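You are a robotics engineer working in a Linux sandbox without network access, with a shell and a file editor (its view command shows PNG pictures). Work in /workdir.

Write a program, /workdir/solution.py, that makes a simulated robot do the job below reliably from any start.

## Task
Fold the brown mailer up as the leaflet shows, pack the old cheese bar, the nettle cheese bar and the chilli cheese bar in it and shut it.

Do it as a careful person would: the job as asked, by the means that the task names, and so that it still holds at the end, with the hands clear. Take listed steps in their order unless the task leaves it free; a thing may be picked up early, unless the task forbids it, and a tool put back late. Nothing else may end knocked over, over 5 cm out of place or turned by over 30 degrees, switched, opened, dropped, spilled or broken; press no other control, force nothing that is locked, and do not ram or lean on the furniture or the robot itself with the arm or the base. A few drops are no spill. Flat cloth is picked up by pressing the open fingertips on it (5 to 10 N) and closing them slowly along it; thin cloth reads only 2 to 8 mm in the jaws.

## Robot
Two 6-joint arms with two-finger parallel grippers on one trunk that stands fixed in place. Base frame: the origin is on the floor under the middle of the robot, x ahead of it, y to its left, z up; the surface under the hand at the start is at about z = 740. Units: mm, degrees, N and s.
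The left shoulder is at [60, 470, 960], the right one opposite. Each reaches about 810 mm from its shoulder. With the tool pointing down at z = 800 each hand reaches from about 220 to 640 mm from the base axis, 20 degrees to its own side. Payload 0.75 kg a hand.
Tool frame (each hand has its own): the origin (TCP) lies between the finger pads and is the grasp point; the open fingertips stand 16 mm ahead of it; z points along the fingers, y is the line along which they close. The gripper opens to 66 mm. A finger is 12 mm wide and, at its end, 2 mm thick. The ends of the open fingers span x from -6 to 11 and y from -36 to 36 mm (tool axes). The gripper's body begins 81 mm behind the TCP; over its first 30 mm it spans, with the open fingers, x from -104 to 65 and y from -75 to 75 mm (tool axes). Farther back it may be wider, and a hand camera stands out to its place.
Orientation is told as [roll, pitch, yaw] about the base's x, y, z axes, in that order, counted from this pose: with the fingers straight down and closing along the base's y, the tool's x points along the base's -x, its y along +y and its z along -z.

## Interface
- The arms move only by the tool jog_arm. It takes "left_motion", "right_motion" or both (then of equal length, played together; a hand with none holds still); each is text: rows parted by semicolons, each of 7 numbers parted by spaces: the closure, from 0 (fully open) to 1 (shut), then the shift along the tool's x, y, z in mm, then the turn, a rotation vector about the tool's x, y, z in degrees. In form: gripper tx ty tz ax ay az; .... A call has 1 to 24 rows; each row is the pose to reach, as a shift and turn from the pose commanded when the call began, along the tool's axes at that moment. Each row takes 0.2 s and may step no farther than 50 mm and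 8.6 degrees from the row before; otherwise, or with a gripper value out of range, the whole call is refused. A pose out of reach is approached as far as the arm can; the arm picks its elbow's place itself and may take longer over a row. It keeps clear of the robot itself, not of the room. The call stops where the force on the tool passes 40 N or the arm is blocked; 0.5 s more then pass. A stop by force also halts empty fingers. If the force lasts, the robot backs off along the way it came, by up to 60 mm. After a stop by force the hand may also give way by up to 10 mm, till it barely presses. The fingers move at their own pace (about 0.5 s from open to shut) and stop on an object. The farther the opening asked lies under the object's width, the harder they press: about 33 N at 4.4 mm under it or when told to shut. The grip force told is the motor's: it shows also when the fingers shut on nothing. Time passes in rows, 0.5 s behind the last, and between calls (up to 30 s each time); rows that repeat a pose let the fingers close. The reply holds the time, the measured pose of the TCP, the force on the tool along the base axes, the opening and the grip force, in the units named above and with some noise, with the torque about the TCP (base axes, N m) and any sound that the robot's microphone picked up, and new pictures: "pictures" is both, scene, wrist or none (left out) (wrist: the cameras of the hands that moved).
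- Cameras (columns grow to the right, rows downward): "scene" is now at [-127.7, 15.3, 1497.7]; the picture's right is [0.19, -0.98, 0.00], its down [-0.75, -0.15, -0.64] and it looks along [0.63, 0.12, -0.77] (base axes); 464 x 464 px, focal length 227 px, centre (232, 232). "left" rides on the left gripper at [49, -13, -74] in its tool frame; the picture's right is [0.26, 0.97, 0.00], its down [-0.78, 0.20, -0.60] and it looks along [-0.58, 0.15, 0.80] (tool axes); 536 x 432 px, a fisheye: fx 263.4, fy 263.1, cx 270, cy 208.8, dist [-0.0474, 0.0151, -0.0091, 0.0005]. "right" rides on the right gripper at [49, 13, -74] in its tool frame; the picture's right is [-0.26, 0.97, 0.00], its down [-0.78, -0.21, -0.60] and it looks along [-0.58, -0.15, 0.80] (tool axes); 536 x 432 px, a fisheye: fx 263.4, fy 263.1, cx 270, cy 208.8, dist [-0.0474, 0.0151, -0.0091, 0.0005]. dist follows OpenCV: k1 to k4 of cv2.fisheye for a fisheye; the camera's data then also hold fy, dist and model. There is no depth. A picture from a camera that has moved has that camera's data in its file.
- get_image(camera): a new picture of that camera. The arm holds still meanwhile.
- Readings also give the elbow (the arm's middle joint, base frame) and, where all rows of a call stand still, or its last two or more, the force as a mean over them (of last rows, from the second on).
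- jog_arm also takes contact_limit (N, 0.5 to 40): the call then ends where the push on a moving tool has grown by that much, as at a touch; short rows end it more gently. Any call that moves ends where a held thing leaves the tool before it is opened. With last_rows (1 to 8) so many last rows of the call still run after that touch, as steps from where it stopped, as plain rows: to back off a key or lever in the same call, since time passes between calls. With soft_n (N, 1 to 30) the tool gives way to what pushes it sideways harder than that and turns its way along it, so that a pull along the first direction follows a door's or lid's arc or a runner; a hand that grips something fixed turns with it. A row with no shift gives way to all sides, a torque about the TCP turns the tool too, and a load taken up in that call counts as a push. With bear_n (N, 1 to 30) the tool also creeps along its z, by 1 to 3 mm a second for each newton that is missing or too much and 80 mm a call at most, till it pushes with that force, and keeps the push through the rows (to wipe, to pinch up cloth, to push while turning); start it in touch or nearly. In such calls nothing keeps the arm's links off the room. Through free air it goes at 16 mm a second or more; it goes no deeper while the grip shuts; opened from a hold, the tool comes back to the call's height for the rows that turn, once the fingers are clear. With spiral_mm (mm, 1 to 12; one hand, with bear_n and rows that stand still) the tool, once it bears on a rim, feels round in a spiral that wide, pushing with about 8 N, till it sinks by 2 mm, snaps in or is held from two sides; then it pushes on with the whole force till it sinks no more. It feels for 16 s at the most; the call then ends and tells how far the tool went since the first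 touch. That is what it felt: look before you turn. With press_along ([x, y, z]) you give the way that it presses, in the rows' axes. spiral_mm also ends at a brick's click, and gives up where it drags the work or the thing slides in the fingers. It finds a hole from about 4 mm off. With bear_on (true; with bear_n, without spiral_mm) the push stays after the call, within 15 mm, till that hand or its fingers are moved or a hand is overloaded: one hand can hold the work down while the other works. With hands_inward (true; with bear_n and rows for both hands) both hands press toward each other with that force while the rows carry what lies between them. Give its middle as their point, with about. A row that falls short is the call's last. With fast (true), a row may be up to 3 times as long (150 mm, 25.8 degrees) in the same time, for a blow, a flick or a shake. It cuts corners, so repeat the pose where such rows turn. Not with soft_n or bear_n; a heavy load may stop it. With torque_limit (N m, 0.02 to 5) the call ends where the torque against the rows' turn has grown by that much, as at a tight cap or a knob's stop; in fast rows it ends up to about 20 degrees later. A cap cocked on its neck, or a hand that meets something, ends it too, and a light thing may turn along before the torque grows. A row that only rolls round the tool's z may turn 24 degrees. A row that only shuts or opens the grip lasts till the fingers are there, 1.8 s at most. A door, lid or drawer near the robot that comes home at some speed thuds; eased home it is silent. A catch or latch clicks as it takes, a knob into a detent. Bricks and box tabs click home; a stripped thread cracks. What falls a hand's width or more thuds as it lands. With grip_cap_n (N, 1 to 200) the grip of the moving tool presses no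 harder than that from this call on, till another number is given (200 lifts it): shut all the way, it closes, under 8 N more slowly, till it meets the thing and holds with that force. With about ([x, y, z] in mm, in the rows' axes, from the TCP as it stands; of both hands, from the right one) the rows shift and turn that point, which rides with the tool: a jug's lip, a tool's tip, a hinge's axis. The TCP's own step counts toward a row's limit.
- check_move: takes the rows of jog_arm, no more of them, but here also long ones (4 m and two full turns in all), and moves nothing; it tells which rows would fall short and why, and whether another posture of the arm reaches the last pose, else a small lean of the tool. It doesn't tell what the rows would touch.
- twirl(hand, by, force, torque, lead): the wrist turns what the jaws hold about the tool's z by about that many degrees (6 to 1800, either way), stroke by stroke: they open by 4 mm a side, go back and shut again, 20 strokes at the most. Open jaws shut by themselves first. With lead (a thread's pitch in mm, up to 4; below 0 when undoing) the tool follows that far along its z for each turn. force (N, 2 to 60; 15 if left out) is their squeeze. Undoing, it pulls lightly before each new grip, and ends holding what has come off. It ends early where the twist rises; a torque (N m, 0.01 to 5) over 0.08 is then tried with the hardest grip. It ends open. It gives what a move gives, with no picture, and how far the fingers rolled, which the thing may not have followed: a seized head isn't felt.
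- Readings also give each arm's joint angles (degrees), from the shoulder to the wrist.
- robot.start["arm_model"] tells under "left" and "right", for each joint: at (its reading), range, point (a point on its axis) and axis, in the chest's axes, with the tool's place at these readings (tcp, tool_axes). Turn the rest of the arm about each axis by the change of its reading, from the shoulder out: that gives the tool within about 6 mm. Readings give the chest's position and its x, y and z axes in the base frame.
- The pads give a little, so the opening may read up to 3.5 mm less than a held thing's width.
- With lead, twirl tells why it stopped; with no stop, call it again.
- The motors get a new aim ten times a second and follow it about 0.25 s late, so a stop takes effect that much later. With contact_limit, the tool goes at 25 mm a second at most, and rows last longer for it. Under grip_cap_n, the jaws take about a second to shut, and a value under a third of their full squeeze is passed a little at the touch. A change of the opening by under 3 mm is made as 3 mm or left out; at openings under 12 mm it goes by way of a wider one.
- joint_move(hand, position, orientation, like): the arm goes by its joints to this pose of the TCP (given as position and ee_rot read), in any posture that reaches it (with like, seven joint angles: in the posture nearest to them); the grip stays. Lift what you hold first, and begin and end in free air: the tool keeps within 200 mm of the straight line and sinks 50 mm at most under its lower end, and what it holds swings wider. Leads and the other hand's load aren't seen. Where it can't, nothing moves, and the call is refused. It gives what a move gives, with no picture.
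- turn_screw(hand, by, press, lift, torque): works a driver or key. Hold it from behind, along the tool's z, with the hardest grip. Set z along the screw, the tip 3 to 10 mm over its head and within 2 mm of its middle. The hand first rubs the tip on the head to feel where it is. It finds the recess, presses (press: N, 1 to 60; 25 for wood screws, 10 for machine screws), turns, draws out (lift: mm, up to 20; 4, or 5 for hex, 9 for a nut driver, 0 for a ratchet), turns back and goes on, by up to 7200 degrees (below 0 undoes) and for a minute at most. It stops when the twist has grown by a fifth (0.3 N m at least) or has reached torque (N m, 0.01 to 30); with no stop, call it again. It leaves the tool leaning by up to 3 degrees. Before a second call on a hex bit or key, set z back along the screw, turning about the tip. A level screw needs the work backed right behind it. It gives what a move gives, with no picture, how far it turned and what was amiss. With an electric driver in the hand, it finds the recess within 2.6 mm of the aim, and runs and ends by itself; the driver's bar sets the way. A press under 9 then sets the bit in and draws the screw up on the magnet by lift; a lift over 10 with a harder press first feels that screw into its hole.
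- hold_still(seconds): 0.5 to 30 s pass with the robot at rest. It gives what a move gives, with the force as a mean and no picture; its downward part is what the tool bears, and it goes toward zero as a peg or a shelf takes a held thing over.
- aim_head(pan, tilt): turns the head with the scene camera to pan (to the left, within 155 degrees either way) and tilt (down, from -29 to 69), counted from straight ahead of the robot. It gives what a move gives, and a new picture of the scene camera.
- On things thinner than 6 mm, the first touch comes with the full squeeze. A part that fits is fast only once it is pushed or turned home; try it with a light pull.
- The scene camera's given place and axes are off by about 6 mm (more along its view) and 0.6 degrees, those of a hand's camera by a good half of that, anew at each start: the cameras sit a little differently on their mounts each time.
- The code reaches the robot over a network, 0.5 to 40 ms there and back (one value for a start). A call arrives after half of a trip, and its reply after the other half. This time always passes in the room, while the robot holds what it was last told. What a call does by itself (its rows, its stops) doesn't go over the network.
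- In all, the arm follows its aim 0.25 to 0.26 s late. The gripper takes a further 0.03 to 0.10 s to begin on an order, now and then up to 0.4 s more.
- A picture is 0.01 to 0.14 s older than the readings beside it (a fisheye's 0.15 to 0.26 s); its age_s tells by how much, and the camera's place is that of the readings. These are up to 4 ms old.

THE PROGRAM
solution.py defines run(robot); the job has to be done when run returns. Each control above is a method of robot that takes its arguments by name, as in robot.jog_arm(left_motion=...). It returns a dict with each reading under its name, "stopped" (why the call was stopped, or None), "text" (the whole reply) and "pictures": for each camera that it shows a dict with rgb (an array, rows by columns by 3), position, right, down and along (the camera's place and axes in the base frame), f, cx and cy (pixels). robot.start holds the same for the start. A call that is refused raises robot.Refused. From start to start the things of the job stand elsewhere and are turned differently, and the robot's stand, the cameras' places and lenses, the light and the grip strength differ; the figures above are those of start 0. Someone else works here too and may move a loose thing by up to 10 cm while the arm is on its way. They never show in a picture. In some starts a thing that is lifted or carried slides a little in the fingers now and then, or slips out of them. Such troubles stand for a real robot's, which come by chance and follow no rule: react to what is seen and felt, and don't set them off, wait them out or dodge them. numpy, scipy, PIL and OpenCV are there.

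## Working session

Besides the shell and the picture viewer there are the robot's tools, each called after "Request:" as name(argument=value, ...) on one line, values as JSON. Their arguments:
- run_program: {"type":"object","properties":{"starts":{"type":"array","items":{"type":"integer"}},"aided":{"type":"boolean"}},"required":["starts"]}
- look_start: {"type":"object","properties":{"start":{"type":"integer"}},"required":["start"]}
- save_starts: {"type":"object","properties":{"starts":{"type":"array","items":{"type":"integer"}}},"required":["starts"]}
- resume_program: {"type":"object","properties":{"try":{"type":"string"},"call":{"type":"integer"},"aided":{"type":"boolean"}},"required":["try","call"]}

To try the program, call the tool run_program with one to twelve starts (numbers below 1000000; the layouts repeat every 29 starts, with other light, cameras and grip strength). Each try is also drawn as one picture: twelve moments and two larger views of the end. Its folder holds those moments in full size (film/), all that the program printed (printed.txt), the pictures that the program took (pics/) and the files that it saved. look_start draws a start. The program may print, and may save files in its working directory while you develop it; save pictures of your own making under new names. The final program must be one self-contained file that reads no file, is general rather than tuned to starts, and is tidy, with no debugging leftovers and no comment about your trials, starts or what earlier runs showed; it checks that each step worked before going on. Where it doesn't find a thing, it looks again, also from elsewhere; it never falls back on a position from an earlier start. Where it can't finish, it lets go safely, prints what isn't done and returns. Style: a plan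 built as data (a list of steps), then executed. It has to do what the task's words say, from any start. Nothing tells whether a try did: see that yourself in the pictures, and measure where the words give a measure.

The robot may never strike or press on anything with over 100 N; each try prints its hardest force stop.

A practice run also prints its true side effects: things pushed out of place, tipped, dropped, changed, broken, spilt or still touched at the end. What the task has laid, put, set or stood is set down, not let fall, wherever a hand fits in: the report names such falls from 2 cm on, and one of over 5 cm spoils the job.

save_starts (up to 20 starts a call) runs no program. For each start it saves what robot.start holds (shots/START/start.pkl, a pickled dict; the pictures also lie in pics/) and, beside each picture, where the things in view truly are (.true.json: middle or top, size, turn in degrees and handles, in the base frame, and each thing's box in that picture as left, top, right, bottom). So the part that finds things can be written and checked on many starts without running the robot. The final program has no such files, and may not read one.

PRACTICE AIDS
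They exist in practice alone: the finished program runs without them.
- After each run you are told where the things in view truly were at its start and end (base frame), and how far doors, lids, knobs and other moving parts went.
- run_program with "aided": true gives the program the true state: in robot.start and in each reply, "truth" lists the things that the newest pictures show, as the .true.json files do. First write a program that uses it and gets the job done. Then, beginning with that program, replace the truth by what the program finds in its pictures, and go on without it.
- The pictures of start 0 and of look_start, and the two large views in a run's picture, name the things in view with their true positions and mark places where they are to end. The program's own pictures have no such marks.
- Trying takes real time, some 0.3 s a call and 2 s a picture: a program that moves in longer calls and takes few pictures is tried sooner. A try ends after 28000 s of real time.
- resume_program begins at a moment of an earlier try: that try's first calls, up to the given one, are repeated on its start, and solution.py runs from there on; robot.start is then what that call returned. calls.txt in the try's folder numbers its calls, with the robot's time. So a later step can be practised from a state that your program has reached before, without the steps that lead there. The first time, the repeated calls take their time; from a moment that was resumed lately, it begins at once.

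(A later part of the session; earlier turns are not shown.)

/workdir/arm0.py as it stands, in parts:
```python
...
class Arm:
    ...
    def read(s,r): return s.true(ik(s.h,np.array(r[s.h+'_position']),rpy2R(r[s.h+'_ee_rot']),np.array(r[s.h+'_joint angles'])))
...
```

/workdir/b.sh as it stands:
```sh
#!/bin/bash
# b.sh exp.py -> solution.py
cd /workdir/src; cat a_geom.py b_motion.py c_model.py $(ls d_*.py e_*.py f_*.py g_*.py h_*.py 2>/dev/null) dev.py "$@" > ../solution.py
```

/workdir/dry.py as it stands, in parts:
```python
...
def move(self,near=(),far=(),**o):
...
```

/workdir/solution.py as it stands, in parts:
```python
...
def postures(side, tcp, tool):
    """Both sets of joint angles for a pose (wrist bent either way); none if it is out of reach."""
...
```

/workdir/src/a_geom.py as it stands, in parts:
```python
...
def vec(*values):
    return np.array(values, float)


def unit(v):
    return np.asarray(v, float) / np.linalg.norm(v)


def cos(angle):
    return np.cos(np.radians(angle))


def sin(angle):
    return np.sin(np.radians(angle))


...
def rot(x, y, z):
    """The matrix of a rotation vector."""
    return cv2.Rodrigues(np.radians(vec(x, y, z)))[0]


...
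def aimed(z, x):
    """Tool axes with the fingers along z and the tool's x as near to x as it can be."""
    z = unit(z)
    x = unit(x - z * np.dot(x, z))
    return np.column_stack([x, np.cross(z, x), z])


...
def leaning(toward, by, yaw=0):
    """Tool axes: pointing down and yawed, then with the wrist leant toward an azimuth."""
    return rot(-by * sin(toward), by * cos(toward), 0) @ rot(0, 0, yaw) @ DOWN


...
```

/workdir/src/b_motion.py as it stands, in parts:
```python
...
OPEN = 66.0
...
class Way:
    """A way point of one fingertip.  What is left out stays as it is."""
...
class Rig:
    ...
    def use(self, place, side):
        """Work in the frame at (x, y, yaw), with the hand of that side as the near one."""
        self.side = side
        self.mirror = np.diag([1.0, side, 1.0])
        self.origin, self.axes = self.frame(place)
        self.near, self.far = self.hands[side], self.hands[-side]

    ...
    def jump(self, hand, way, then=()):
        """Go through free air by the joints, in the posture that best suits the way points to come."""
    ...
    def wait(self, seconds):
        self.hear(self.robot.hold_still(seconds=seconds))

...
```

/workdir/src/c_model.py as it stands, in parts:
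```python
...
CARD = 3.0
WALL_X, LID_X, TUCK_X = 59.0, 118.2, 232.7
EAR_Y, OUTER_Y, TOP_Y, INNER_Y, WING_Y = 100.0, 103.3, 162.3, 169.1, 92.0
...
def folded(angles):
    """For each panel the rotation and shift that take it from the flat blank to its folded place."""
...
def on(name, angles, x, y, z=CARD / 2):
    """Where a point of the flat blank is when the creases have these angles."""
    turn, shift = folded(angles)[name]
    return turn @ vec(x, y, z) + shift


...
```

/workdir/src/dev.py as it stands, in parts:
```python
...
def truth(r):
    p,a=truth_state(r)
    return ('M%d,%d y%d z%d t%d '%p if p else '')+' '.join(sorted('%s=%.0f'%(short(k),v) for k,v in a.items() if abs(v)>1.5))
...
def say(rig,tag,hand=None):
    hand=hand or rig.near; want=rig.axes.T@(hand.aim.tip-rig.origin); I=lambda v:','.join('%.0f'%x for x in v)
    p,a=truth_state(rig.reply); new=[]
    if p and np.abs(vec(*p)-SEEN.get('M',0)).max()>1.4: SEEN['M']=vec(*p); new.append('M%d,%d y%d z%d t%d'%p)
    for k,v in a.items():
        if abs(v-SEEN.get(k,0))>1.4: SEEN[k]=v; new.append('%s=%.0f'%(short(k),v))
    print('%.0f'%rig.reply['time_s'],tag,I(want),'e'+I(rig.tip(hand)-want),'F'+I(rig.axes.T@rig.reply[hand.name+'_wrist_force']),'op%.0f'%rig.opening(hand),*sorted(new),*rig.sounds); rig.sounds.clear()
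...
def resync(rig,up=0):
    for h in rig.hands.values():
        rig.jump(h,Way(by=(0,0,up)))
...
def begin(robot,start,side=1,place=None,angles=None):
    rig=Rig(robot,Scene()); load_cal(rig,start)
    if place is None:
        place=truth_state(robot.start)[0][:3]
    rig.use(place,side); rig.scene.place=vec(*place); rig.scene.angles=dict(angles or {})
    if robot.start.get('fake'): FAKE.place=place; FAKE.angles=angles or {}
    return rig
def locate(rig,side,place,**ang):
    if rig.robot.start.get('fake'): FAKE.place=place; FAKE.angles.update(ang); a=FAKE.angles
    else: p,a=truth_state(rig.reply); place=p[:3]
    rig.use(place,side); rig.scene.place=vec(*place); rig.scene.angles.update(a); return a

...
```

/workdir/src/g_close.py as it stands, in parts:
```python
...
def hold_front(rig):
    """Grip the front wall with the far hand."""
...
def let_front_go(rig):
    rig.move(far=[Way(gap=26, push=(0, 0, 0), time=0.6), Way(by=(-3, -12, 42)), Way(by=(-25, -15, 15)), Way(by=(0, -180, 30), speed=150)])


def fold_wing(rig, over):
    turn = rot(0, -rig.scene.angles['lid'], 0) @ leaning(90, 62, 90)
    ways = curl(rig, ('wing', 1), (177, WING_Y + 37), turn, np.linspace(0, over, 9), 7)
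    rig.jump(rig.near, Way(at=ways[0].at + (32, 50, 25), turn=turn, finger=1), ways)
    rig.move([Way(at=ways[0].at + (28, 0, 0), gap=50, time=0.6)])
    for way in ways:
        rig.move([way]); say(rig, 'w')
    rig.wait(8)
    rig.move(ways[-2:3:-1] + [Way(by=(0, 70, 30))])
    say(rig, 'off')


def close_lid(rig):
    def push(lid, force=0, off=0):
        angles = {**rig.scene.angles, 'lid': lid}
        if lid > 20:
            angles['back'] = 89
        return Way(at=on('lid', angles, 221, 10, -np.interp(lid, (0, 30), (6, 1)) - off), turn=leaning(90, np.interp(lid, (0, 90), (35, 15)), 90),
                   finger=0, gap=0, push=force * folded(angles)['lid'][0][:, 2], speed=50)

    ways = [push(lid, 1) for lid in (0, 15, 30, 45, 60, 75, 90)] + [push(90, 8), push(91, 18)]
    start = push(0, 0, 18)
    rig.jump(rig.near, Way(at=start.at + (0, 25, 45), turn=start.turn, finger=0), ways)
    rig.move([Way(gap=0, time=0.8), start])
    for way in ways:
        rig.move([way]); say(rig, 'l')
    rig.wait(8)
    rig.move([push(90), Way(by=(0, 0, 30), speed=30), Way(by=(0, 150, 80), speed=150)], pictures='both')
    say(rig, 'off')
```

Request:
resume_program(try="runs/058_start19", call=233, aided=true)

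```text
start 19: the program crashed; ended at 599 s after 18 calls; force stops 0; side effects: cheese mailer front is still touched; picture: runs/060_start19/film.png
truly, at the start (base frame, mm): brown mailer middle [370.0, 39.0, 741.0], turned -95.0 degrees; old cheese bar middle [411.0, 369.0, 749.0], turned -141.0 degrees; brown mailer inside top [374.0, 39.0, 743.0], turned -95.0 degrees; nettle cheese bar middle [654.0, 180.0, 749.0], turned -92.0 degrees; chilli cheese bar middle [436.0, -393.0, 749.0], turned 121.0 degrees; brown mailer left inner wall middle [387.0, 236.0, 741.0], turned to 0.0 degrees (shut 90.0, open 0.0); brown mailer left wall top middle [384.0, 204.0, 741.0], turned to 0.0 degrees (shut 90.0, open 0.0); brown mailer left outer wall middle [382.0, 172.0, 741.0], turned to -0.0 degrees (shut 90.0, open 0.0); brown mailer left back ear middle [468.0, 157.0, 741.0], turned to 0.0 degrees (shut 90.0, open 0.0); brown mailer left front ear middle [294.0, 172.0, 741.0], turned to -0.0 degrees (shut 90.0, open 0.0); brown mailer right wall top middle [356.0, -126.0, 741.0], turned to 0.0 degrees (shut 90.0, open 0.0); brown mailer right inner wall middle [353.0, -158.0, 741.0], turned to 0.0 degrees (shut 90.0, open 0.0); brown mailer right outer wall middle [359.0, -93.0, 741.0], turned to -0.0 degrees (shut 90.0, open 0.0); brown mailer right front ear middle [272.0, -79.0, 741.0], turned to -0.0 degrees (shut 90.0, open 0.0); brown mailer left lid wing middle [556.0, 137.0, 741.0], turned to 0.0 degrees (shut 90.0, open 0.0); brown mailer right back ear middle [446.0, -94.0, 741.0], turned to 0.0 degrees (shut 90.0, open 0.0)
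truly, at the end (base frame, mm): brown mailer middle [381.0, 19.0, 742.0], turned -93.0 degrees; old cheese bar middle [380.0, -40.0, 753.0], turned -1.0 degrees; brown mailer inside top [385.0, 19.0, 744.0], turned -93.0 degrees; nettle cheese bar middle [394.0, 77.0, 753.0], turned -6.0 degrees; chilli cheese bar middle [383.0, 20.0, 753.0], turned -3.0 degrees; brown mailer front wall middle [320.0, 23.0, 771.0], turned to 86.5 degrees (shut 90.0, open 0.0); brown mailer left front ear middle [352.0, 121.0, 771.0], turned to 89.5 degrees (shut 90.0, open 0.0); brown mailer left inner wall middle [386.0, 116.0, 772.0], turned to 91.4 degrees (shut 90.0, open 0.0); brown mailer left lid wing middle [456.0, 129.0, 859.0], turned to 0.1 degrees (shut 90.0, open 0.0); brown mailer left wall top middle [386.0, 119.0, 801.0], turned to 87.9 degrees (shut 90.0, open 0.0); brown mailer left outer wall middle [387.0, 123.0, 772.0], turned to 89.5 degrees (shut 90.0, open 0.0); brown mailer back wall middle [440.0, 16.0, 772.0], turned to 88.7 degrees (shut 90.0, open 0.0); brown mailer right inner wall middle [375.0, -77.0, 772.0], turned to 92.3 degrees (shut 90.0, open 0.0); brown mailer right wall top middle [375.0, -81.0, 801.0], turned to 87.0 degrees (shut 90.0, open 0.0); brown mailer right outer wall middle [375.0, -84.0, 772.0], turned to 89.5 degrees (shut 90.0, open 0.0); brown mailer tuck flap middle [440.0, 16.0, 933.0], turned to 55.1 degrees (shut 90.0, open 0.0)
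truly, parts that move: brown mailer left inner wall turns from 90 (shut) to 0 (open) degrees: 0 at the start, 0 to 91.4 on the way, 91.4 at the end; brown mailer left wall top turns from 90 (shut) to 0 (open) degrees: 0 at the start, 0 to 87.9 on the way, 87.9 at the end; brown mailer left outer wall turns from 90 (shut) to 0 (open) degrees: -0 at the start, -0 to 89.5 on the way, 89.5 at the end; brown mailer left back ear turns from 90 (shut) to 0 (open) degrees: 0 at the start, 0 to 89.5 on the way, 89.5 at the end; brown mailer left front ear turns from 90 (shut) to 0 (open) degrees: -0 at the start, -0 to 89.5 on the way, 89.5 at the end; brown mailer right wall top turns from 90 (shut) to 0 (open) degrees: 0 at the start, 0 to 87 on the way, 87 at the end; brown mailer right inner wall turns from 90 (shut) to 0 (open) degrees: 0 at the start, 0 to 92.3 on the way, 92.3 at the end; brown mailer right outer wall turns from 90 (shut) to 0 (open) degrees: -0 at the start, -0 to 89.5 on the way, 89.5 at the end
589 clamp 62,66,195 e0,-1,1 F-4,2,1 op2 Lbe=90 Lfe=90 Li=91 Lo=90 Lt=88 M379,21 y-2 z743 t2 Ri=92 b=89 f=88 l=-2
592 bent 107,66,160 e-4,-5,5 F-1,-0,5 op2 M381,19 y-3 z741 t0 b=84 l=-21 t=98
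599 off 57,129,206 e-0,-1,0 F7,-4,-4 op36 Ro=90 Rt=87 b=89
Traceback (most recent call last):
  File "solution.py", line 984, in run
    fold_wing(rig,152); let_front_go(rig)
    ~~~~~~~~~^^^^^^^^^
  File "solution.py", line 889, in fold_wing
    turn = rot(0, -rig.scene.angles['lid'], 0) @ leaning(90, 62, 90)
                   ~~~~~~~~~~~~~~~~^^^^^^^
KeyError: 'lid'
```

```bash
cd /workdir && sed -i "s/    else: p,a=truth_state(rig.reply); place=p\[:3\]/    else: p,a=truth_state(rig.reply); place=p[:3] if p else place; a={**ang,**a}/" src/dev.py && cat > src/x1.py <<'EOF'
def run(robot):
    A={'back':89,'front':89,**{(k,s):v for s in (1,-1) for k,v in (('back ear',90),('front ear',90),('outer',90),('top',88),('inner',92))}}
    P=(379,21,-2)
    rig=begin(robot,19,side=1,place=P,angles=A); sc=rig.scene; fake=robot.start.get('fake')
    rig.far.aim.grip=0
    rig.jump(rig.near,Way(by=(0,0,0)))
    rig.far.command=(rig.far.command[0]-vec(0,0,8),rig.far.command[1])
    locate(rig,1,P,tuck=55,lid=-12)
    fold_wing(rig,152); let_front_go(rig)
    if fake: FAKE.angles['wing',1]=90
    locate(rig,-1,P)
    hold_front(rig); fold_wing(rig,152); let_front_go(rig); say(rig,'end')
EOF
./b.sh x1.py
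```

```text
(no output)
```

Request:
resume_program(try="runs/060_start19", call=251, aided=true)

```text
start 19: the program ran to its end; ended at 665 s after 37 calls; force stops 0; side effects: none; picture: runs/061_start19/film.png
truly, at the start (base frame, mm): brown mailer middle [370.0, 39.0, 741.0], turned -95.0 degrees; old cheese bar middle [411.0, 369.0, 749.0], turned -141.0 degrees; brown mailer inside top [374.0, 39.0, 743.0], turned -95.0 degrees; nettle cheese bar middle [654.0, 180.0, 749.0], turned -92.0 degrees; chilli cheese bar middle [436.0, -393.0, 749.0], turned 121.0 degrees; brown mailer left inner wall middle [387.0, 236.0, 741.0], turned to 0.0 degrees (shut 90.0, open 0.0); brown mailer left wall top middle [384.0, 204.0, 741.0], turned to 0.0 degrees (shut 90.0, open 0.0); brown mailer left outer wall middle [382.0, 172.0, 741.0], turned to -0.0 degrees (shut 90.0, open 0.0); brown mailer left back ear middle [468.0, 157.0, 741.0], turned to 0.0 degrees (shut 90.0, open 0.0); brown mailer left front ear middle [294.0, 172.0, 741.0], turned to -0.0 degrees (shut 90.0, open 0.0); brown mailer right wall top middle [356.0, -126.0, 741.0], turned to 0.0 degrees (shut 90.0, open 0.0); brown mailer right inner wall middle [353.0, -158.0, 741.0], turned to 0.0 degrees (shut 90.0, open 0.0); brown mailer right outer wall middle [359.0, -93.0, 741.0], turned to -0.0 degrees (shut 90.0, open 0.0); brown mailer right front ear middle [272.0, -79.0, 741.0], turned to -0.0 degrees (shut 90.0, open 0.0); brown mailer left lid wing middle [556.0, 137.0, 741.0], turned to 0.0 degrees (shut 90.0, open 0.0); brown mailer right back ear middle [446.0, -94.0, 741.0], turned to 0.0 degrees (shut 90.0, open 0.0)
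truly, at the end (base frame, mm): brown mailer middle [378.0, 18.0, 741.0], turned -93.0 degrees; old cheese bar middle [378.0, -41.0, 752.0], turned -1.0 degrees; brown mailer inside top [382.0, 18.0, 743.0], turned -93.0 degrees; nettle cheese bar middle [391.0, 76.0, 752.0], turned -6.0 degrees; chilli cheese bar middle [379.0, 19.0, 752.0], turned -3.0 degrees; brown mailer right lid wing middle [427.0, -98.0, 859.0], turned to 6.2 degrees (shut 90.0, open 0.0); brown mailer right wall top middle [373.0, -82.0, 801.0], turned to 87.0 degrees (shut 90.0, open 0.0); brown mailer left wall top middle [382.0, 118.0, 801.0], turned to 87.9 degrees (shut 90.0, open 0.0); brown mailer right back ear middle [405.0, -83.0, 769.0], turned to 89.5 degrees (shut 90.0, open 0.0); brown mailer right outer wall middle [373.0, -85.0, 771.0], turned to 89.5 degrees (shut 90.0, open 0.0); brown mailer right inner wall middle [373.0, -78.0, 772.0], turned to 92.3 degrees (shut 90.0, open 0.0); brown mailer left outer wall middle [383.0, 122.0, 771.0], turned to 89.5 degrees (shut 90.0, open 0.0); brown mailer left lid wing middle [437.0, 129.0, 859.0], turned to 7.2 degrees (shut 90.0, open 0.0); brown mailer left inner wall middle [382.0, 114.0, 772.0], turned to 91.4 degrees (shut 90.0, open 0.0); brown mailer lid middle [434.0, 15.0, 858.0], turned to 0.1 degrees (shut 90.0, open 0.0); brown mailer tuck flap middle [412.0, 17.0, 930.0], turned to 54.0 degrees (shut 90.0, open 0.0)
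truly, parts that move: brown mailer left inner wall turns from 90 (shut) to 0 (open) degrees: 0 at the start, 0 to 91.4 on the way, 91.4 at the end; brown mailer left wall top turns from 90 (shut) to 0 (open) degrees: 0 at the start, 0 to 87.9 on the way, 87.9 at the end; brown mailer left outer wall turns from 90 (shut) to 0 (open) degrees: -0 at the start, -0 to 89.5 on the way, 89.5 at the end; brown mailer left back ear turns from 90 (shut) to 0 (open) degrees: 0 at the start, 0 to 89.5 on the way, 89.5 at the end; brown mailer left front ear turns from 90 (shut) to 0 (open) degrees: -0 at the start, -0 to 89.5 on the way, 89.5 at the end; brown mailer right wall top turns from 90 (shut) to 0 (open) degrees: 0 at the start, 0 to 87 on the way, 87 at the end; brown mailer right inner wall turns from 90 (shut) to 0 (open) degrees: 0 at the start, 0 to 92.3 on the way, 92.3 at the end; brown mailer right outer wall turns from 90 (shut) to 0 (open) degrees: -0 at the start, -0 to 89.5 on the way, 89.5 at the end
606 w 79,129,117 e-0,-0,-1 F11,-2,-5 op50 Lbe=90 Lfe=90 Li=91 Lo=90 Lt=88 M381,19 y-3 z742 t1 Ri=92 Ro=90 Rt=87 b=89 f=87
606 w 60,128,120 e3,1,-0 F12,-2,-4 op49 Lw=6 M381,19 y-3 z744 t2
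607 w 48,123,121 e7,6,-1 F10,-1,-4 op49 Lw=12 b=91 f=88
608 w 38,114,122 e8,8,-0 F11,-0,-4 op49 Lw=18 M381,20 y-3 z746 t4 l=-2
609 w 34,103,124 e9,10,-1 F9,1,-4 op49 M381,20 y-3 z747 t6 f=90 l=0
610 w 35,91,126 e10,11,0 F-4,6,1 op49 Lw=20
611 w 40,79,126 e9,8,2 F-5,5,4 op39 l=2
612 w 46,69,125 e9,8,1 F-6,5,3 op30 t=55
613 w 55,61,122 e7,6,2 F-6,5,2 op20 Lw=15
624 off 34,173,154 e1,-0,-0 F8,-2,-4 op49 Lw=7 M381,21 y-2 z745 t4 f=88
642 w 79,129,117 e0,0,-2 F9,-3,-4 op50 M379,20 y-2 z743 t1 Rbe=90
643 w 60,128,120 e2,1,-2 F9,-4,-5 op50 Rw=4
644 w 48,123,121 e7,6,-2 F10,-2,-5 op50 Rw=9
645 w 38,114,122 e9,8,-2 F10,-0,-5 op50 M379,20 y-2 z745 t3 Rw=15 l=4
646 w 34,103,124 e10,8,-2 F1,3,-4 op50 Rw=18 l=6
647 w 35,91,126 e10,8,1 F-4,6,4 op50 M379,20 y-2 z746 t5 f=90
648 w 40,79,126 e10,6,2 F-4,6,4 op38
649 w 46,69,125 e9,6,2 F-5,7,4 op30 Rw=17
650 w 55,61,122 e7,5,2 F-6,5,3 op21 Rw=12
661 off 34,173,154 e-0,-1,-2 F7,-3,-5 op48 M379,18 y-3 z745 t3 Rw=6 f=88 l=1
665 end 34,173,154 e-1,-1,-2 F6,-3,-4 op48 M378,18 y-3 z741 t0
```

```bash
cd /workdir && python3 - <<'EOF'
p='src/g_close.py'; s=open(p).read()
a=s.index('def fold_wing'); b=s.index('def close_lid')
s=s[:a]+'''def fold_wing(rig, over):
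    lid = rig.scene.angles['lid']
    turn = rot(0, -lid, 0) @ leaning(90, 62, 90)

    def poke(wing, force):
        angles = {**rig.scene.angles, ('wing', 1): wing}
        push = force * folded(angles)['wing', 1][0][:, 2]
        at = on(('wing', 1), angles, 166, WING_Y + 36, -1)
        axes, shift = folded(angles)['lid']
        gap = np.clip((at - shift) @ axes[:, 2] + np.interp(wing, (90, 120), (14, 0)), 0, OPEN) if wing > 60 else 50
        return Way(at=at + (6.5 * min(push[0], 0), 0, 0), turn=turn, finger=1, gap=gap, push=push * (wing < 125), speed=50)

    ways = [poke(0, 0)] + [poke(wing, 2.6 + wing / 100) for wing in np.linspace(20, over, 8)]
    rig.jump(rig.near, Way(at=ways[0].at + (22, 50, 25), turn=turn, finger=1), ways)
    rig.move([Way(at=ways[0].at + (18, 0, 0), gap=50, time=0.6)])
    for way in ways:
        rig.move([way]); say(rig, 'w')
    rig.wait(8)
    rig.move([poke(wing, 0) for wing in (130, 110, 90, 75)] + [Way(by=(0, 70, 30))])
    say(rig, 'off')


'''+s[b:]
open(p,'w').write(s)
EOF
./b.sh x1.py && python3 dry.py | cut -c1-150 | grep -v "^   w .*#[0-9]*  |" | tail -n 6
```

```text
   off        t=25 #49  | l reach453 q4[71,79] q5[60,70] q6[59,62]
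   w          t=40 #106 r.f-/Rw:-4 | r reach541 q4[-1,81] q5[57,106] q6[29,68] l reach456 q4[13,14] q5[30,34] q6[128,130]
   w          t=47 #114 r.rail/Rw:11 r.motor/Rw:11 | r reach443 q4[87,87] q5[50,51] q6[65,66]
   w          t=48 #115 r.rail/Rw:4 r.motor/Rw:4 r.fish/Rw:10 | r reach451 q4[87,87] q5[50,50] q6[67,67]
   off        t=59 #121  | r reach446 q4[80,87] q5[50,59] q6[63,67]
   end        t=63 #129  | l reach456 q4[12,26] q5[30,34] q6[100,131]
```

Request:
resume_program(try="runs/060_start19", call=251, aided=true)

```text
start 19: the program ran to its end; ended at 665 s after 38 calls; force stops 0; side effects: none; picture: runs/062_start19/film.png
truly, at the start (base frame, mm): brown mailer middle [370.0, 39.0, 741.0], turned -95.0 degrees; old cheese bar middle [411.0, 369.0, 749.0], turned -141.0 degrees; brown mailer inside top [374.0, 39.0, 743.0], turned -95.0 degrees; nettle cheese bar middle [654.0, 180.0, 749.0], turned -92.0 degrees; chilli cheese bar middle [436.0, -393.0, 749.0], turned 121.0 degrees; brown mailer left inner wall middle [387.0, 236.0, 741.0], turned to 0.0 degrees (shut 90.0, open 0.0); brown mailer left wall top middle [384.0, 204.0, 741.0], turned to 0.0 degrees (shut 90.0, open 0.0); brown mailer left outer wall middle [382.0, 172.0, 741.0], turned to -0.0 degrees (shut 90.0, open 0.0); brown mailer left back ear middle [468.0, 157.0, 741.0], turned to 0.0 degrees (shut 90.0, open 0.0); brown mailer left front ear middle [294.0, 172.0, 741.0], turned to -0.0 degrees (shut 90.0, open 0.0); brown mailer right wall top middle [356.0, -126.0, 741.0], turned to 0.0 degrees (shut 90.0, open 0.0); brown mailer right inner wall middle [353.0, -158.0, 741.0], turned to 0.0 degrees (shut 90.0, open 0.0); brown mailer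 right outer wall middle [359.0, -93.0, 741.0], turned to -0.0 degrees (shut 90.0, open 0.0); brown mailer right front ear middle [272.0, -79.0, 741.0], turned to -0.0 degrees (shut 90.0, open 0.0); brown mailer left lid wing middle [556.0, 137.0, 741.0], turned to 0.0 degrees (shut 90.0, open 0.0); brown mailer right back ear middle [446.0, -94.0, 741.0], turned to 0.0 degrees (shut 90.0, open 0.0)
truly, at the end (base frame, mm): brown mailer middle [376.0, 19.0, 741.0], turned -93.0 degrees; old cheese bar middle [376.0, -41.0, 752.0], turned -1.0 degrees; brown mailer inside top [380.0, 19.0, 743.0], turned -93.0 degrees; nettle cheese bar middle [389.0, 77.0, 752.0], turned -5.0 degrees; chilli cheese bar middle [378.0, 19.0, 752.0], turned -3.0 degrees; brown mailer right lid wing middle [425.0, -97.0, 859.0], turned to 6.8 degrees (shut 90.0, open 0.0); brown mailer right wall top middle [372.0, -81.0, 801.0], turned to 87.0 degrees (shut 90.0, open 0.0); brown mailer right back ear middle [404.0, -83.0, 769.0], turned to 89.5 degrees (shut 90.0, open 0.0); brown mailer left wall top middle [381.0, 119.0, 801.0], turned to 87.9 degrees (shut 90.0, open 0.0); brown mailer right outer wall middle [372.0, -85.0, 771.0], turned to 89.5 degrees (shut 90.0, open 0.0); brown mailer right inner wall middle [372.0, -78.0, 772.0], turned to 92.3 degrees (shut 90.0, open 0.0); brown mailer left outer wall middle [381.0, 122.0, 771.0], turned to 89.5 degrees (shut 90.0, open 0.0); brown mailer left lid wing middle [433.0, 129.0, 859.0], turned to 14.2 degrees (shut 90.0, open 0.0); brown mailer left inner wall middle [381.0, 115.0, 772.0], turned to 91.4 degrees (shut 90.0, open 0.0); brown mailer right front ear middle [339.0, -80.0, 770.0], turned to 89.5 degrees (shut 90.0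, open 0.0); brown mailer lid middle [433.0, 16.0, 858.0], turned to 0.3 degrees (shut 90.0, open 0.0)
truly, parts that move: brown mailer left inner wall turns from 90 (shut) to 0 (open) degrees: 0 at the start, 0 to 91.4 on the way, 91.4 at the end; brown mailer left wall top turns from 90 (shut) to 0 (open) degrees: 0 at the start, 0 to 87.9 on the way, 87.9 at the end; brown mailer left outer wall turns from 90 (shut) to 0 (open) degrees: -0 at the start, -0 to 89.5 on the way, 89.5 at the end; brown mailer left back ear turns from 90 (shut) to 0 (open) degrees: 0 at the start, 0 to 89.5 on the way, 89.5 at the end; brown mailer left front ear turns from 90 (shut) to 0 (open) degrees: -0 at the start, -0 to 89.5 on the way, 89.5 at the end; brown mailer right wall top turns from 90 (shut) to 0 (open) degrees: 0 at the start, 0 to 87 on the way, 87 at the end; brown mailer right inner wall turns from 90 (shut) to 0 (open) degrees: 0 at the start, 0 to 92.3 on the way, 92.3 at the end; brown mailer right outer wall turns from 90 (shut) to 0 (open) degrees: -0 at the start, -0 to 89.5 on the way, 89.5 at the end
605 w 74,128,107 e1,0,-1 F11,-1,-5 op50 Lbe=90 Lfe=90 Li=91 Lo=90 Lt=88 Lw=2 M381,19 y-3 z743 t1 Rfe=90 Ri=92 Rt=87 b=89 f=87
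606 w 45,127,109 e1,0,1 F12,-1,-4 op49 Lw=16 M381,19 y-3 z746 t4 b=91 f=89
608 w 36,122,112 e1,1,-1 F10,2,-5 op49 Lw=29
608 w 32,113,114 e3,4,-1 F11,2,-4 op49 Lw=33 M381,20 y-3 z748 t6
609 w 33,103,115 e6,4,3 F-5,6,3 op49 f=90
610 w 36,91,115 e10,7,3 F-4,8,3 op49 Lw=24
611 w 38,79,115 e11,6,2 F-3,6,3 op37 Lw=21 l=3
612 w 44,69,114 e11,9,2 F-6,6,3 op29 l=2
613 w 53,61,112 e8,7,2 F-6,5,2 op20 t=55
624 off 38,174,145 e0,-0,-0 F8,-2,-4 op48 Lw=14 M379,23 y-1 z745 t3 f=88
642 w 74,128,107 e-0,-0,-3 F10,-3,-7 op50 M378,23 y-1 z743 t1 Rbe=90 Ro=90
644 w 45,127,109 e0,-1,-1 F10,-3,-6 op49 M378,22 y-1 z746 t5 Rw=13 f=90
645 w 36,122,112 e4,2,-1 F11,-0,-5 op49 M378,22 y-1 z748 t6 Rw=16 l=6
646 w 32,113,114 e6,5,-2 F8,3,-4 op49 Rw=20
646 w 33,103,115 e8,3,2 F-2,7,4 op49 Rw=17 l=8
647 w 36,91,115 e8,4,4 F-3,7,4 op49
648 w 38,79,115 e10,4,4 F-5,7,4 op37 Rw=20
649 w 44,69,114 e11,6,3 F-5,6,4 op30 Rw=18
650 w 53,61,112 e8,6,1 F-4,6,3 op21 M378,22 y-1 z746 t5 Rw=14 l=6
662 off 38,174,145 e0,1,-2 F8,-3,-5 op48 M377,19 y-3 z745 t3 Rw=7 f=88
665 end 38,174,145 e-0,1,-2 F6,-3,-4 op48 M376,19 y-3 z741 t0
```

```bash
cd /workdir && cat > src/g_close.py <<'EOF'


# ---------------------------------------------------------------- the lid

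def hold_side(rig):
    """Grip the far side wall with the far hand."""
    turn = leaning(180, 15, 180)
    spot = vec(-30, -100, 42)
    ways = [Way(at=spot + (-8, 0, 30), gap=34, time=0.6), Way(at=spot), Way(gap=9, grip=0, time=1.0), Way(push=(0, 0, -8))]
    rig.jump(rig.far, Way(at=spot + (-20, -20, 50), turn=turn, finger=0), ways)
    rig.move(far=ways)


def let_side_go(rig):
    rig.move(far=[Way(gap=34, push=(0, 0, 0), time=0.6), Way(time=0.4), Way(by=(-12, 0, 40)), Way(by=(-5, -150, 40), speed=150)])


def crease(rig, flap, spot, axes, angle, dwell):
    """Grip a flap of the lid by its faces and roll it round its crease, which leaves the lid upright."""
    def roll(bend, out=0):
        angles = {**rig.scene.angles, flap: bend}
        angles['lid'] = angles.get('lid', 0) + bend / 30
        turn = folded(angles)[flap][0] @ axes
        return Way(at=on(flap, angles, *spot) - out * turn[:, 2], turn=turn, finger=0)

    start, rest = rig.scene.angles.get(flap, 0), 0.58 * angle - 4
    bend = [roll(step) for step in np.linspace(start, angle, 6)]
    rig.jump(rig.near, roll(start, 60), bend)
    rig.move([Way(gap=46, time=0.6), bend[0], Way(gap=CARD, grip=0, time=1.0), Way()])
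    say(rig, 'clamp')
    rig.move(bend[1:] + [Way(time=dwell)])
    say(rig, 'bent')
    rig.move([roll((angle + rest) / 2), roll(rest), Way(gap=36, time=0.6), roll(rest, 55)])
    say(rig, 'off')
    rig.scene.angles[flap] = rest


def crease_tuck(rig):
    crease(rig, 'tuck', (TUCK_X + 20, 66), aimed(vec(-cos(65), -sin(65), 0), vec(sin(65), -cos(65), 0)), 112, 3)


def crease_wing(rig):
    crease(rig, ('wing', 1), (175, WING_Y + 22), aimed(vec(-cos(62), -sin(62), 0), vec(sin(62), -cos(62), 0)), 82, 0.4)


def squeeze_wing(rig, over):
    """Take the wing on round its crease with the front finger, the other one backing the lid."""
    turn = leaning(90, 62, 90)

    def poke(wing, force=0):
        angles = {**rig.scene.angles, ('wing', 1): wing}
        at = on(('wing', 1), angles, 172, WING_Y + 36, -1)
        axes, shift = folded(angles)['lid']
        gap = min((at - shift) @ axes[:, 2] + np.interp(wing, (90, 120), (14, 0)), OPEN) if wing > 60 else 50
        return Way(at=at + (np.interp(wing, (50, 80, 110), (0, -5, 0)), 0, 0), turn=turn, finger=1, gap=gap, push=(0, -force, 0), speed=50)

    start = poke(rig.scene.angles['wing', 1] - 12)
    ways = [poke(wing, np.interp(wing, (50, 90, 150), (0, 3, 2))) for wing in np.linspace(55, over, 6)]
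    rig.jump(rig.near, Way(at=start.at + (5, 45, 20), turn=turn, finger=1), ways)
    rig.move([Way(gap=50, time=0.6), start])
    for way in ways:
        rig.move([way]); say(rig, 'w')
    rig.wait(8)
    rig.move([poke(wing) for wing in (130, 110, 90, 75)] + [Way(by=(0, 70, 30))])
    say(rig, 'off')


def close_lid(rig):
    def push(lid, force=0, off=0):
        angles = {**rig.scene.angles, 'lid': lid}
        if lid > 20:
            angles['back'] = 89
        return Way(at=on('lid', angles, 221, 10, -np.interp(lid, (0, 30), (6, 1)) - off), turn=leaning(90, np.interp(lid, (0, 90), (35, 15)), 90),
                   finger=0, gap=0, push=force * folded(angles)['lid'][0][:, 2], speed=50)

    ways = [push(lid, 1) for lid in (0, 15, 30, 45, 60, 75, 90)] + [push(90, 8), push(91, 18)]
    start = push(0, 0, 18)
    rig.jump(rig.near, Way(at=start.at + (0, 25, 45), turn=start.turn, finger=0), ways)
    rig.move([Way(gap=0, time=0.8), start])
    for way in ways:
        rig.move([way]); say(rig, 'l')
    rig.wait(8)
    rig.move([push(90), Way(by=(0, 0, 30), speed=30), Way(by=(0, 150, 80), speed=150)], pictures='both')
    say(rig, 'off')
EOF
cat > src/x1.py <<'EOF'
def run(robot):
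    A={'back':89,'front':89,**{(k,s):v for s in (1,-1) for k,v in (('back ear',90),('front ear',90),('outer',90),('top',88),('inner',92))}}
    P=(379,21,-2)
    rig=begin(robot,19,side=1,place=P,angles=A); sc=rig.scene; fake=robot.start.get('fake')
    if not fake: resync(rig)
    else: rig.jump(rig.far,Way(at=(-19,-200,120),turn=leaning(180,16,180),finger=0))
    for side in (1,-1):
        rig.use(sc.place,side)
        hold_side(rig)
        if side>0: crease_tuck(rig)
        if fake: FAKE.angles['tuck']=60
        sc.angles['wing',1]=0
        crease_wing(rig)
        if fake: FAKE.angles['wing',side]=44
        squeeze_wing(rig,152); let_side_go(rig); say(rig,'end')
        if fake: FAKE.angles['wing',side]=90
        locate(rig,side,P)
EOF
./b.sh x1.py && python3 dry.py | cut -c1-190 | grep -v "^   w .*#[0-9]*  |"
```

```text
   clamp      t=16 #68  | r reach452 q4[-20,-19] q5[44,48] q6[-103,-103] l reach440 q4[75,80] q5[58,64] q6[58,59]
   bent       t=24 #86 l.f-/t:-7 | l reach430 q4[82,145] q5[46,84] q6[-107,51]
   off        t=27 #94  | l reach344 q4[126,145] q5[52,80] q6[-100,-43]
   TROUBLE    t=27 #94  | 
the left hand cannot reach
```

```bash
cd /workdir && cat > tmp/t1.py <<'EOF'
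G={}; exec(open('solution.py').read(),G); globals().update({k:v for k,v in G.items() if not k.startswith('__')})
for lean in (62,50,40):
  for b in (0,20,40,60,82):
    A={'back':89,('wing',1):b}; turn=folded(A)['wing',1][0]@aimed(vec(-cos(lean), -sin(lean), 0), vec(sin(lean), -cos(lean), 0))
    p=on(('wing',1),A,175,114)+(379,21,740)-turn@vec(4.5,0,16)
    print(lean,b,[np.round(q) for q in postures(1,p,turn)])
EOF
python3 tmp/t1.py
```

```text
62 0 [array([ 20.,  32.,   0., 107.,  84.,  57.,  49.]), array([  20.,   32.,    0.,  107.,  -96.,  -57., -131.])]
62 20 [array([ 27.,  25.,   0., 122., 114.,  42.,  36.]), array([  27.,   25.,    0.,  122.,  -66.,  -42., -144.])]
62 40 [array([ 38.,  21.,   0., 130., 160.,  33.,  12.]), array([  38.,   21.,    0.,  130.,  -20.,  -33., -168.])]
62 60 [array([  52.,   22.,    0.,  128., -145.,   34.,  -19.]), array([ 52.,  22.,   0., 128.,  35., -34., 161.])]
62 82 [array([  63.,   27.,    0.,  116., -100.,   46.,  -42.]), array([ 63.,  27.,   0., 116.,  80., -46., 138.])]
50 0 [array([ 24.,  29.,   0., 104.,  69.,  49.,  65.]), array([  24.,   29.,    0.,  104., -111.,  -49., -115.])]
50 20 [array([ 29.,  21.,   0., 117.,  90.,  30.,  62.]), array([  29.,   21.,    0.,  117.,  -90.,  -30., -118.])]
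50 40 [array([ 39.,  17.,   0., 124., 138.,  13.,  35.]), array([  39.,   17.,    0.,  124.,  -42.,  -13., -145.])]
50 60 [array([  50.,   18.,    0.,  122., -117.,   17.,  -48.]), array([ 50.,  18.,   0., 122.,  63., -17., 132.])]
50 82 [array([ 60.,  24.,   0., 112., -79.,  37., -65.]), array([ 60.,  24.,   0., 112., 101., -37., 115.])]
40 0 [array([ 27.,  27.,   0., 100.,  53.,  47.,  82.]), array([  27.,   27.,    0.,  100., -127.,  -47.,  -98.])]
40 20 [array([ 32.,  20.,   0., 111.,  59.,  28.,  94.]), array([  32.,   20.,    0.,  111., -121.,  -28.,  -86.])]
40 40 [array([ 40.,  17.,   0., 117.,  44.,  10., 129.]), array([  40.,   17.,    0.,  117., -136.,  -10.,  -51.])]
40 60 [array([  49.,   18.,    0.,  116.,  -52.,   14., -114.]), array([ 49.,  18.,   0., 116., 128., -14.,  66.])]
40 82 [array([ 57.,  22.,   0., 107., -55.,  35., -89.]), array([ 57.,  22.,   0., 107., 125., -35.,  91.])]
```

```bash
cd /workdir && python3 - <<'EOF'
p='src/g_close.py'; s=open(p).read()
s=s.replace("WING_Y + 22), aimed(vec(-cos(62), -sin(62), 0), vec(sin(62), -cos(62), 0))","WING_Y + 22), aimed(vec(-cos(64), -sin(64), 0), vec(-1, 0, 0))")
s=s.replace("turn = leaning(90, 62, 90)","turn = leaning(90, 62, -90)")
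s=s.replace("turn=turn, finger=1, gap=gap, push=(0, -force, 0)","turn=turn, finger=-1, gap=gap, push=(0, -force, 0)")
s=s.replace("(5, 45, 20), turn=turn, finger=1)","(5, 45, 20), turn=turn, finger=-1)")
open(p,'w').write(s)
EOF
./b.sh x1.py && python3 dry.py 130 165 | cut -c1-190 | grep -v "^   w .*#[0-9]*  |"
```

```text
   clamp      t=16 #68  | r reach452 q4[-20,-19] q5[44,48] q6[-103,-103] l reach440 q4[75,80] q5[58,64] q6[58,59]
   bent       t=24 #86 l.f-/t:-7 | l reach430 q4[82,145] q5[46,84] q6[-107,51]
   off        t=27 #94  | l reach344 q4[126,145] q5[52,80] q6[-100,-43]
   clamp      t=39 #149  | l reach417 q4[-102,-97] q5[-64,-59] q6[44,45]
   bent       t=43 #158 l.f+/Lw:-9 | l reach398 q4[-90,72] q5[-54,-35] q6[-42,41]
   off        t=46 #165  | l reach344 q4[-16,61] q5[-45,-35] q6[-37,2]
   w          t=54 #202 l.f-/Lw:-6 | l reach422 q4[76,82] q5[58,64] q6[-136,-134]
   w          t=58 #206 l.f-/Lw:-5 | l reach421 q4[86,86] q5[54,54] q6[-135,-134]
   w          t=59 #207 l.f-/Lw:-13 | l reach429 q4[86,86] q5[53,53] q6[-134,-133]
   off        t=70 #213 l.f-/Lw:-4 | l reach424 q4[77,86] q5[53,63] q6[-137,-134]
   end        t=73 #220  | r reach452 q4[-20,-19] q5[42,49] q6[-113,-103]
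   clamp      t=89 #289 l.fish/Lw:3 | l reach417 q4[-20,-18] q5[40,45] q6[-119,-118] r reach407 q4[-94,-88] q5[-59,-54] q6[49,50]
   bent       t=93 #298 r.f-/Rw:-9 l.fish/Lw:3 | r reach405 q4[-80,85] q5[-57,-35] q6[-45,45]
   off        t=96 #305 l.fish/Lw:3 | r reach385 q4[9,77] q5[-52,-35] q6[-41,-6]
   w          t=104 #342 r.f+/Rw:-6 l.fish/Lw:3 | r reach409 q4[84,91] q5[47,53] q6[-131,-129]
   w          t=105 #343 l.fish/Lw:3 | r reach402 q4[92,93] q5[46,47] q6[-132,-131]
   w          t=106 #344 l.fish/Lw:3 | r reach406 q4[93,93] q5[45,46] q6[-131,-131]
   w          t=107 #345 l.fish/Lw:3 | r reach412 q4[93,94] q5[44,45] q6[-130,-130]
   w          t=108 #346 r.f+/Rw:-5 l.fish/Lw:3 | r reach420 q4[93,93] q5[43,44] q6[-129,-128]
   w          t=108 #347 r.f+/Rw:-13 l.fish/Lw:3 | r reach428 q4[93,93] q5[43,43] q6[-128,-127]
   off        t=119 #353 r.f+/Rw:-4 l.fish/Lw:3 | r reach423 q4[85,93] q5[43,52] q6[-132,-128]
   end        t=123 #360 l.fish/Lw:3 | l reach417 q4[-20,-15] q5[40,46] q6[-136,-118]
```

```bash
cd /workdir && python3 - <<'EOF'
p='src/g_close.py'; s=open(p).read()
s=s.replace("spot = vec(-30, -100, 42)","spot = vec(-37, -100, 42)")
s=s.replace("""    rig.jump(rig.near, Way(at=start.at + (5, 45, 20), turn=turn, finger=-1), ways)
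    rig.move([Way(gap=50, time=0.6), start])""","""    rig.move([Way(at=start.at + (0, 50, 15), turn=turn, finger=-1, gap=50), start])""")
open(p,'w').write(s)
EOF
./b.sh x1.py && python3 dry.py | cut -c1-190 | grep -v "^   w .*#[0-9]*  |" | tail -n 12
```

```text
   end        t=68 #191  | r reach449 q4[-21,-19] q5[42,49] q6[-111,-102]
   clamp      t=86 #268 l.fish/Lw:9 | l reach413 q4[-20,-19] q5[40,44] q6[-118,-117] r reach407 q4[-94,-88] q5[-59,-54] q6[49,50]
   bent       t=90 #277 r.f-/Rw:-9 l.fish/Lw:9 | r reach405 q4[-80,85] q5[-57,-35] q6[-45,45]
   off        t=93 #284 l.fish/Lw:9 | r reach385 q4[9,77] q5[-52,-35] q6[-41,-6]
   w          t=97 #292 r.f+/Rw:-6 l.fish/Lw:9 | r reach409 q4[-96,-10] q5[-57,-36] q6[5,50]
   w          t=98 #293 l.fish/Lw:9 | r reach402 q4[-88,-87] q5[-51,-50] q6[48,49]
   w          t=99 #294 l.fish/Lw:9 | r reach406 q4[-87,-87] q5[-50,-49] q6[49,49]
   w          t=100 #295 l.fish/Lw:9 | r reach412 q4[-87,-86] q5[-49,-48] q6[50,50]
   w          t=101 #296 r.f+/Rw:-5 l.fish/Lw:9 | r reach420 q4[-87,-87] q5[-48,-47] q6[51,52]
   w          t=102 #297 r.f+/Rw:-13 l.fish/Lw:9 | r reach428 q4[-87,-87] q5[-47,-47] q6[52,53]
   off        t=112 #303 r.f+/Rw:-4 l.fish/Lw:9 | r reach423 q4[-95,-87] q5[-57,-47] q6[48,52]
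   end        t=116 #310 l.fish/Lw:9 | l reach413 q4[-20,-16] q5[40,45] q6[-135,-117]
```

Request:
resume_program(try="runs/058_start19", call=233, aided=true)

```text
start 19: the program ran to its end; ended at 687 s after 54 calls; force stops 0; side effects: none; picture: runs/063_start19/film.png
truly, at the start (base frame, mm): brown mailer middle [370.0, 39.0, 741.0], turned -95.0 degrees; old cheese bar middle [411.0, 369.0, 749.0], turned -141.0 degrees; brown mailer inside top [374.0, 39.0, 743.0], turned -95.0 degrees; nettle cheese bar middle [654.0, 180.0, 749.0], turned -92.0 degrees; chilli cheese bar middle [436.0, -393.0, 749.0], turned 121.0 degrees; brown mailer left inner wall middle [387.0, 236.0, 741.0], turned to 0.0 degrees (shut 90.0, open 0.0); brown mailer left wall top middle [384.0, 204.0, 741.0], turned to 0.0 degrees (shut 90.0, open 0.0); brown mailer left outer wall middle [382.0, 172.0, 741.0], turned to -0.0 degrees (shut 90.0, open 0.0); brown mailer left back ear middle [468.0, 157.0, 741.0], turned to 0.0 degrees (shut 90.0, open 0.0); brown mailer left front ear middle [294.0, 172.0, 741.0], turned to -0.0 degrees (shut 90.0, open 0.0); brown mailer right wall top middle [356.0, -126.0, 741.0], turned to 0.0 degrees (shut 90.0, open 0.0); brown mailer right inner wall middle [353.0, -158.0, 741.0], turned to 0.0 degrees (shut 90.0, open 0.0); brown mailer right outer wall middle [359.0, -93.0, 741.0], turned to -0.0 degrees (shut 90.0, open 0.0); brown mailer right front ear middle [272.0, -79.0, 741.0], turned to -0.0 degrees (shut 90.0, open 0.0); brown mailer left lid wing middle [556.0, 137.0, 741.0], turned to 0.0 degrees (shut 90.0, open 0.0); brown mailer right back ear middle [446.0, -94.0, 741.0], turned to 0.0 degrees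 (shut 90.0, open 0.0)
truly, at the end (base frame, mm): brown mailer middle [382.0, 22.0, 741.0], turned -92.0 degrees; old cheese bar middle [382.0, -37.0, 752.0], turned 0.0 degrees; brown mailer inside top [386.0, 22.0, 743.0], turned -92.0 degrees; nettle cheese bar middle [394.0, 80.0, 752.0], turned -5.0 degrees; chilli cheese bar middle [383.0, 23.0, 752.0], turned -2.0 degrees; brown mailer right lid wing middle [416.0, -70.0, 859.0], turned to 91.2 degrees (shut 90.0, open 0.0); brown mailer right wall top middle [379.0, -78.0, 801.0], turned to 86.0 degrees (shut 90.0, open 0.0); brown mailer right back ear middle [411.0, -79.0, 770.0], turned to 89.5 degrees (shut 90.0, open 0.0); brown mailer right outer wall middle [379.0, -81.0, 771.0], turned to 89.5 degrees (shut 90.0, open 0.0); brown mailer right inner wall middle [379.0, -74.0, 772.0], turned to 93.3 degrees (shut 90.0, open 0.0); brown mailer left wall top middle [384.0, 123.0, 801.0], turned to 87.2 degrees (shut 90.0, open 0.0); brown mailer tuck flap middle [418.0, 21.0, 928.0], turned to 59.7 degrees (shut 90.0, open 0.0); brown mailer lid middle [440.0, 21.0, 858.0], turned to -0.2 degrees (shut 90.0, open 0.0); brown mailer left front ear middle [351.0, 123.0, 770.0], turned to 89.5 degrees (shut 90.0, open 0.0); brown mailer left lid wing middle [421.0, 112.0, 859.0], turned to 93.0 degrees (shut 90.0, open 0.0); brown mailer left outer wall middle [385.0, 126.0, 771.0], turned to 89.5 degrees (shut 90.0, open 0.0)
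truly, parts that move: brown mailer left inner wall turns from 90 (shut) to 0 (open) degrees: 0 at the start, 0 to 92 on the way, 92 at the end; brown mailer left wall top turns from 90 (shut) to 0 (open) degrees: 0 at the start, 0 to 88.5 on the way, 87.2 at the end; brown mailer left outer wall turns from 90 (shut) to 0 (open) degrees: -0 at the start, -0 to 89.7 on the way, 89.5 at the end; brown mailer left back ear turns from 90 (shut) to 0 (open) degrees: 0 at the start, 0 to 89.6 on the way, 89.5 at the end; brown mailer left front ear turns from 90 (shut) to 0 (open) degrees: -0 at the start, -0 to 89.5 on the way, 89.5 at the end; brown mailer right wall top turns from 90 (shut) to 0 (open) degrees: 0 at the start, 0 to 87.3 on the way, 86 at the end; brown mailer right inner wall turns from 90 (shut) to 0 (open) degrees: 0 at the start, 0 to 93.3 on the way, 93.3 at the end; brown mailer right outer wall turns from 90 (shut) to 0 (open) degrees: -0 at the start, -0 to 90.4 on the way, 89.5 at the end
583 clamp 62,66,195 e1,-1,1 F-5,3,0 op2 Lt=88 M380,23 y-3 z741 t0 Rbe=90 Ri=93 Ro=90 Rt=87 b=89 f=89
591 bent 36,66,167 e-4,-2,-2 F-4,2,2 op2 Li=91 l=5 t=107
594 off 20,116,195 e-0,-0,2 F7,-2,-4 op36 l=2 t=60
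607 clamp 61,114,117 e2,-0,2 F-6,3,1 op2 Lbe=90 Lo=90
611 bent 37,95,117 e2,2,1 F-3,6,2 op2 Lw=82
614 off 10,144,141 e1,0,1 F5,-5,-5 op36 Lfe=90 Lw=40
618 w 32,115,115 e2,1,-0 F8,-1,-5 op50 Lw=61
619 w 23,104,115 e1,0,0 F7,-0,-5 op50 Lw=83
620 w 22,92,115 e-3,-4,2 F-7,5,3 op50 Lw=104 l=0
621 w 27,80,115 e-0,-0,0 F-5,4,3 op39 Lw=118
622 w 33,69,115 e2,-0,2 F-7,5,2 op30 Lw=137
623 w 42,61,115 e2,1,2 F-7,6,3 op19 Lw=156
635 off 23,174,145 e1,1,1 F7,-1,-4 op48 Lw=93
638 end 23,174,145 e-0,1,-0 F7,-2,-4 op48
656 clamp 61,114,117 e2,-1,2 F-5,4,2 op2
660 bent 36,95,117 e1,2,1 F-0,7,3 op2 Rw=82
664 off 10,144,141 e2,-0,1 F5,-4,-5 op36 M382,22 y-2 z741 t0 Rw=40
668 w 32,115,115 e4,2,-1 F8,-2,-6 op51 Rw=55
669 w 23,104,115 e1,1,-1 F8,-3,-5 op51 Rw=80
670 w 22,92,115 e-3,-3,3 F-6,6,3 op51 Rw=103
670 w 27,80,115 e-2,-3,2 F-6,5,3 op39 Rw=119
671 w 33,69,115 e1,0,2 F-5,8,3 op30 Rw=136
672 w 42,61,115 e0,0,2 F-5,7,3 op21 Rw=153
684 off 22,174,145 e-0,-1,-0 F7,-4,-6 op51 Rw=91
687 end 22,174,145 e-1,-1,0 F6,-3,-5 op51
```

```bash
cd /workdir && python3 - <<'EOF'
p='src/g_close.py'; s=open(p).read()
a=s.index('def close_lid')
s=s[:a]+'''def close_lid(rig):
    """Bend the tuck in with the front finger while the other one takes the lid down, then press the lid home."""
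    def wedge(lid, tuck, pitch=None, slack=0, force=0):
        angles = {**rig.scene.angles, 'lid': lid, 'tuck': tuck}
        rear, front = on('lid', angles, TUCK_X - 28, 18, 0), on('tuck', angles, TUCK_X + 33, 18, 0)
        chord = front - rear
        if pitch is None:
            pitch = np.degrees(np.arctan2(chord[2], -chord[0]))
        return Way(at=front, turn=rot(0, pitch, 0) @ leaning(90, 50, 90), finger=1, gap=np.linalg.norm(chord) + slack,
                   push=force * unit(vec(WALL_X, 18, 60) - front), speed=40)

    def press(lid, x, lean, gap, force):
        return Way(at=on('lid', {**rig.scene.angles, 'lid': lid}, x, 18, 0), turn=leaning(90, lean, 90), finger=-1, gap=gap,
                   push=(0, 0, -force), speed=30)

    start = wedge(0, rig.scene.angles['tuck'], 30, 5)
    ways = [wedge(3, 80, 28, 4, 2), wedge(6, 100, 25, 2, 3), wedge(12, 116, None, 0, 3)]
    ways += [wedge(lid, 116, None, 0, 2) for lid in (25, 40, 52, 62, 72)]
    home = [press(74, TUCK_X - 28, 40, 56, 3), press(89, TUCK_X - 24, 25, 56, 6), press(90, TUCK_X - 24, 25, 56, 16)]
    rig.jump(rig.near, Way(at=start.at + (0, 25, 40), turn=start.turn, finger=1), ways + home)
    rig.move([Way(gap=start.gap, time=0.6), start])
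    for way in ways + home:
        rig.move([way]); say(rig, 'l')
    rig.wait(8)
    rig.move([Way(push=(0, 0, 0), time=0.6), Way(by=(0, 0, 25), speed=25), Way(by=(0, 150, 60), speed=150)], pictures='both')
    say(rig, 'off')
'''
open(p,'w').write(s)
EOF
cat > src/x1.py <<'EOF'
def run(robot):
    A={'back':89,'front':89,'tuck':60,**{(k,s):v for s in (1,-1) for k,v in (('back ear',90),('front ear',90),('outer',90),('top',88),('inner',92),('wing',92))}}
    P=(382,22,-2)
    rig=begin(robot,19,side=1,place=P,angles=A); sc=rig.scene; fake=robot.start.get('fake')
    if not fake: resync(rig)
    else: rig.jump(rig.far,Way(at=(23,-174,145),turn=leaning(-90,62,90),finger=0))
    rig.jump(rig.far,Way(at=(0,-250,145)))
    close_lid(rig); rig.wait(10); say(rig,'later'); print(truth(rig.reply))
EOF
./b.sh x1.py && python3 dry.py | cut -c1-190
```

```text
   l          t=14 #70 l.f+/t:-8 | l reach535 q4[57,59] q5[71,79] q6[104,110]
   l          t=15 #71 l.f+/t:-13 l.f-/l:-4 | l reach512 q4[59,60] q5[67,69] q6[99,101]
   l          t=16 #72 l.f-/l:-11 l.f-/t:-9 l.f+/t:-5 | l reach490 q4[60,61] q5[57,62] q6[88,94]
   l          t=17 #74 l.f-/t:-13 l.f-/l:-7 l.f-/Lw:-3 l.rail/t:7 l.motor/t:7 l.fish/t:11 | l reach465 q4[62,67] q5[43,53] q6[72,84]
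   l          t=19 #76 l.f-/t:-9 l.rail/t:5 l.motor/t:5 l.fish/t:8 | l reach422 q4[71,88] q5[29,39] q6[42,66]
   l          t=20 #78 l.rail/t:5 | l reach378 q4[98,122] q5[25,27] q6[1,30]
   l          t=21 #80  | l reach352 q4[133,151] q5[26,30] q6[-32,-11]
   l          t=22 #82 l.f+/f:-3 | l reach335 q4[158,168] q5[33,40] q6[-54,-41]
   l          t=24 #86 l.rail/Lw:-4 l.rail/t:3 | l reach400 q4[62,163] q5[20,34] q6[-46,77]
   l          t=26 #89 l.rail/Lw:-7 l.rail/t:6 | l reach429 q4[28,55] q5[31,35] q6[84,112]
   l          t=26 #90 l.rail/Lw:-3 | l reach429 q4[28,28] q5[35,35] q6[112,112]
   off        t=38 #97 l.rail/Lw:-3 l.rail/t:0 | l reach432 q4[26,29] q5[35,46] q6[97,115]
   later      t=48 #97  | 
```

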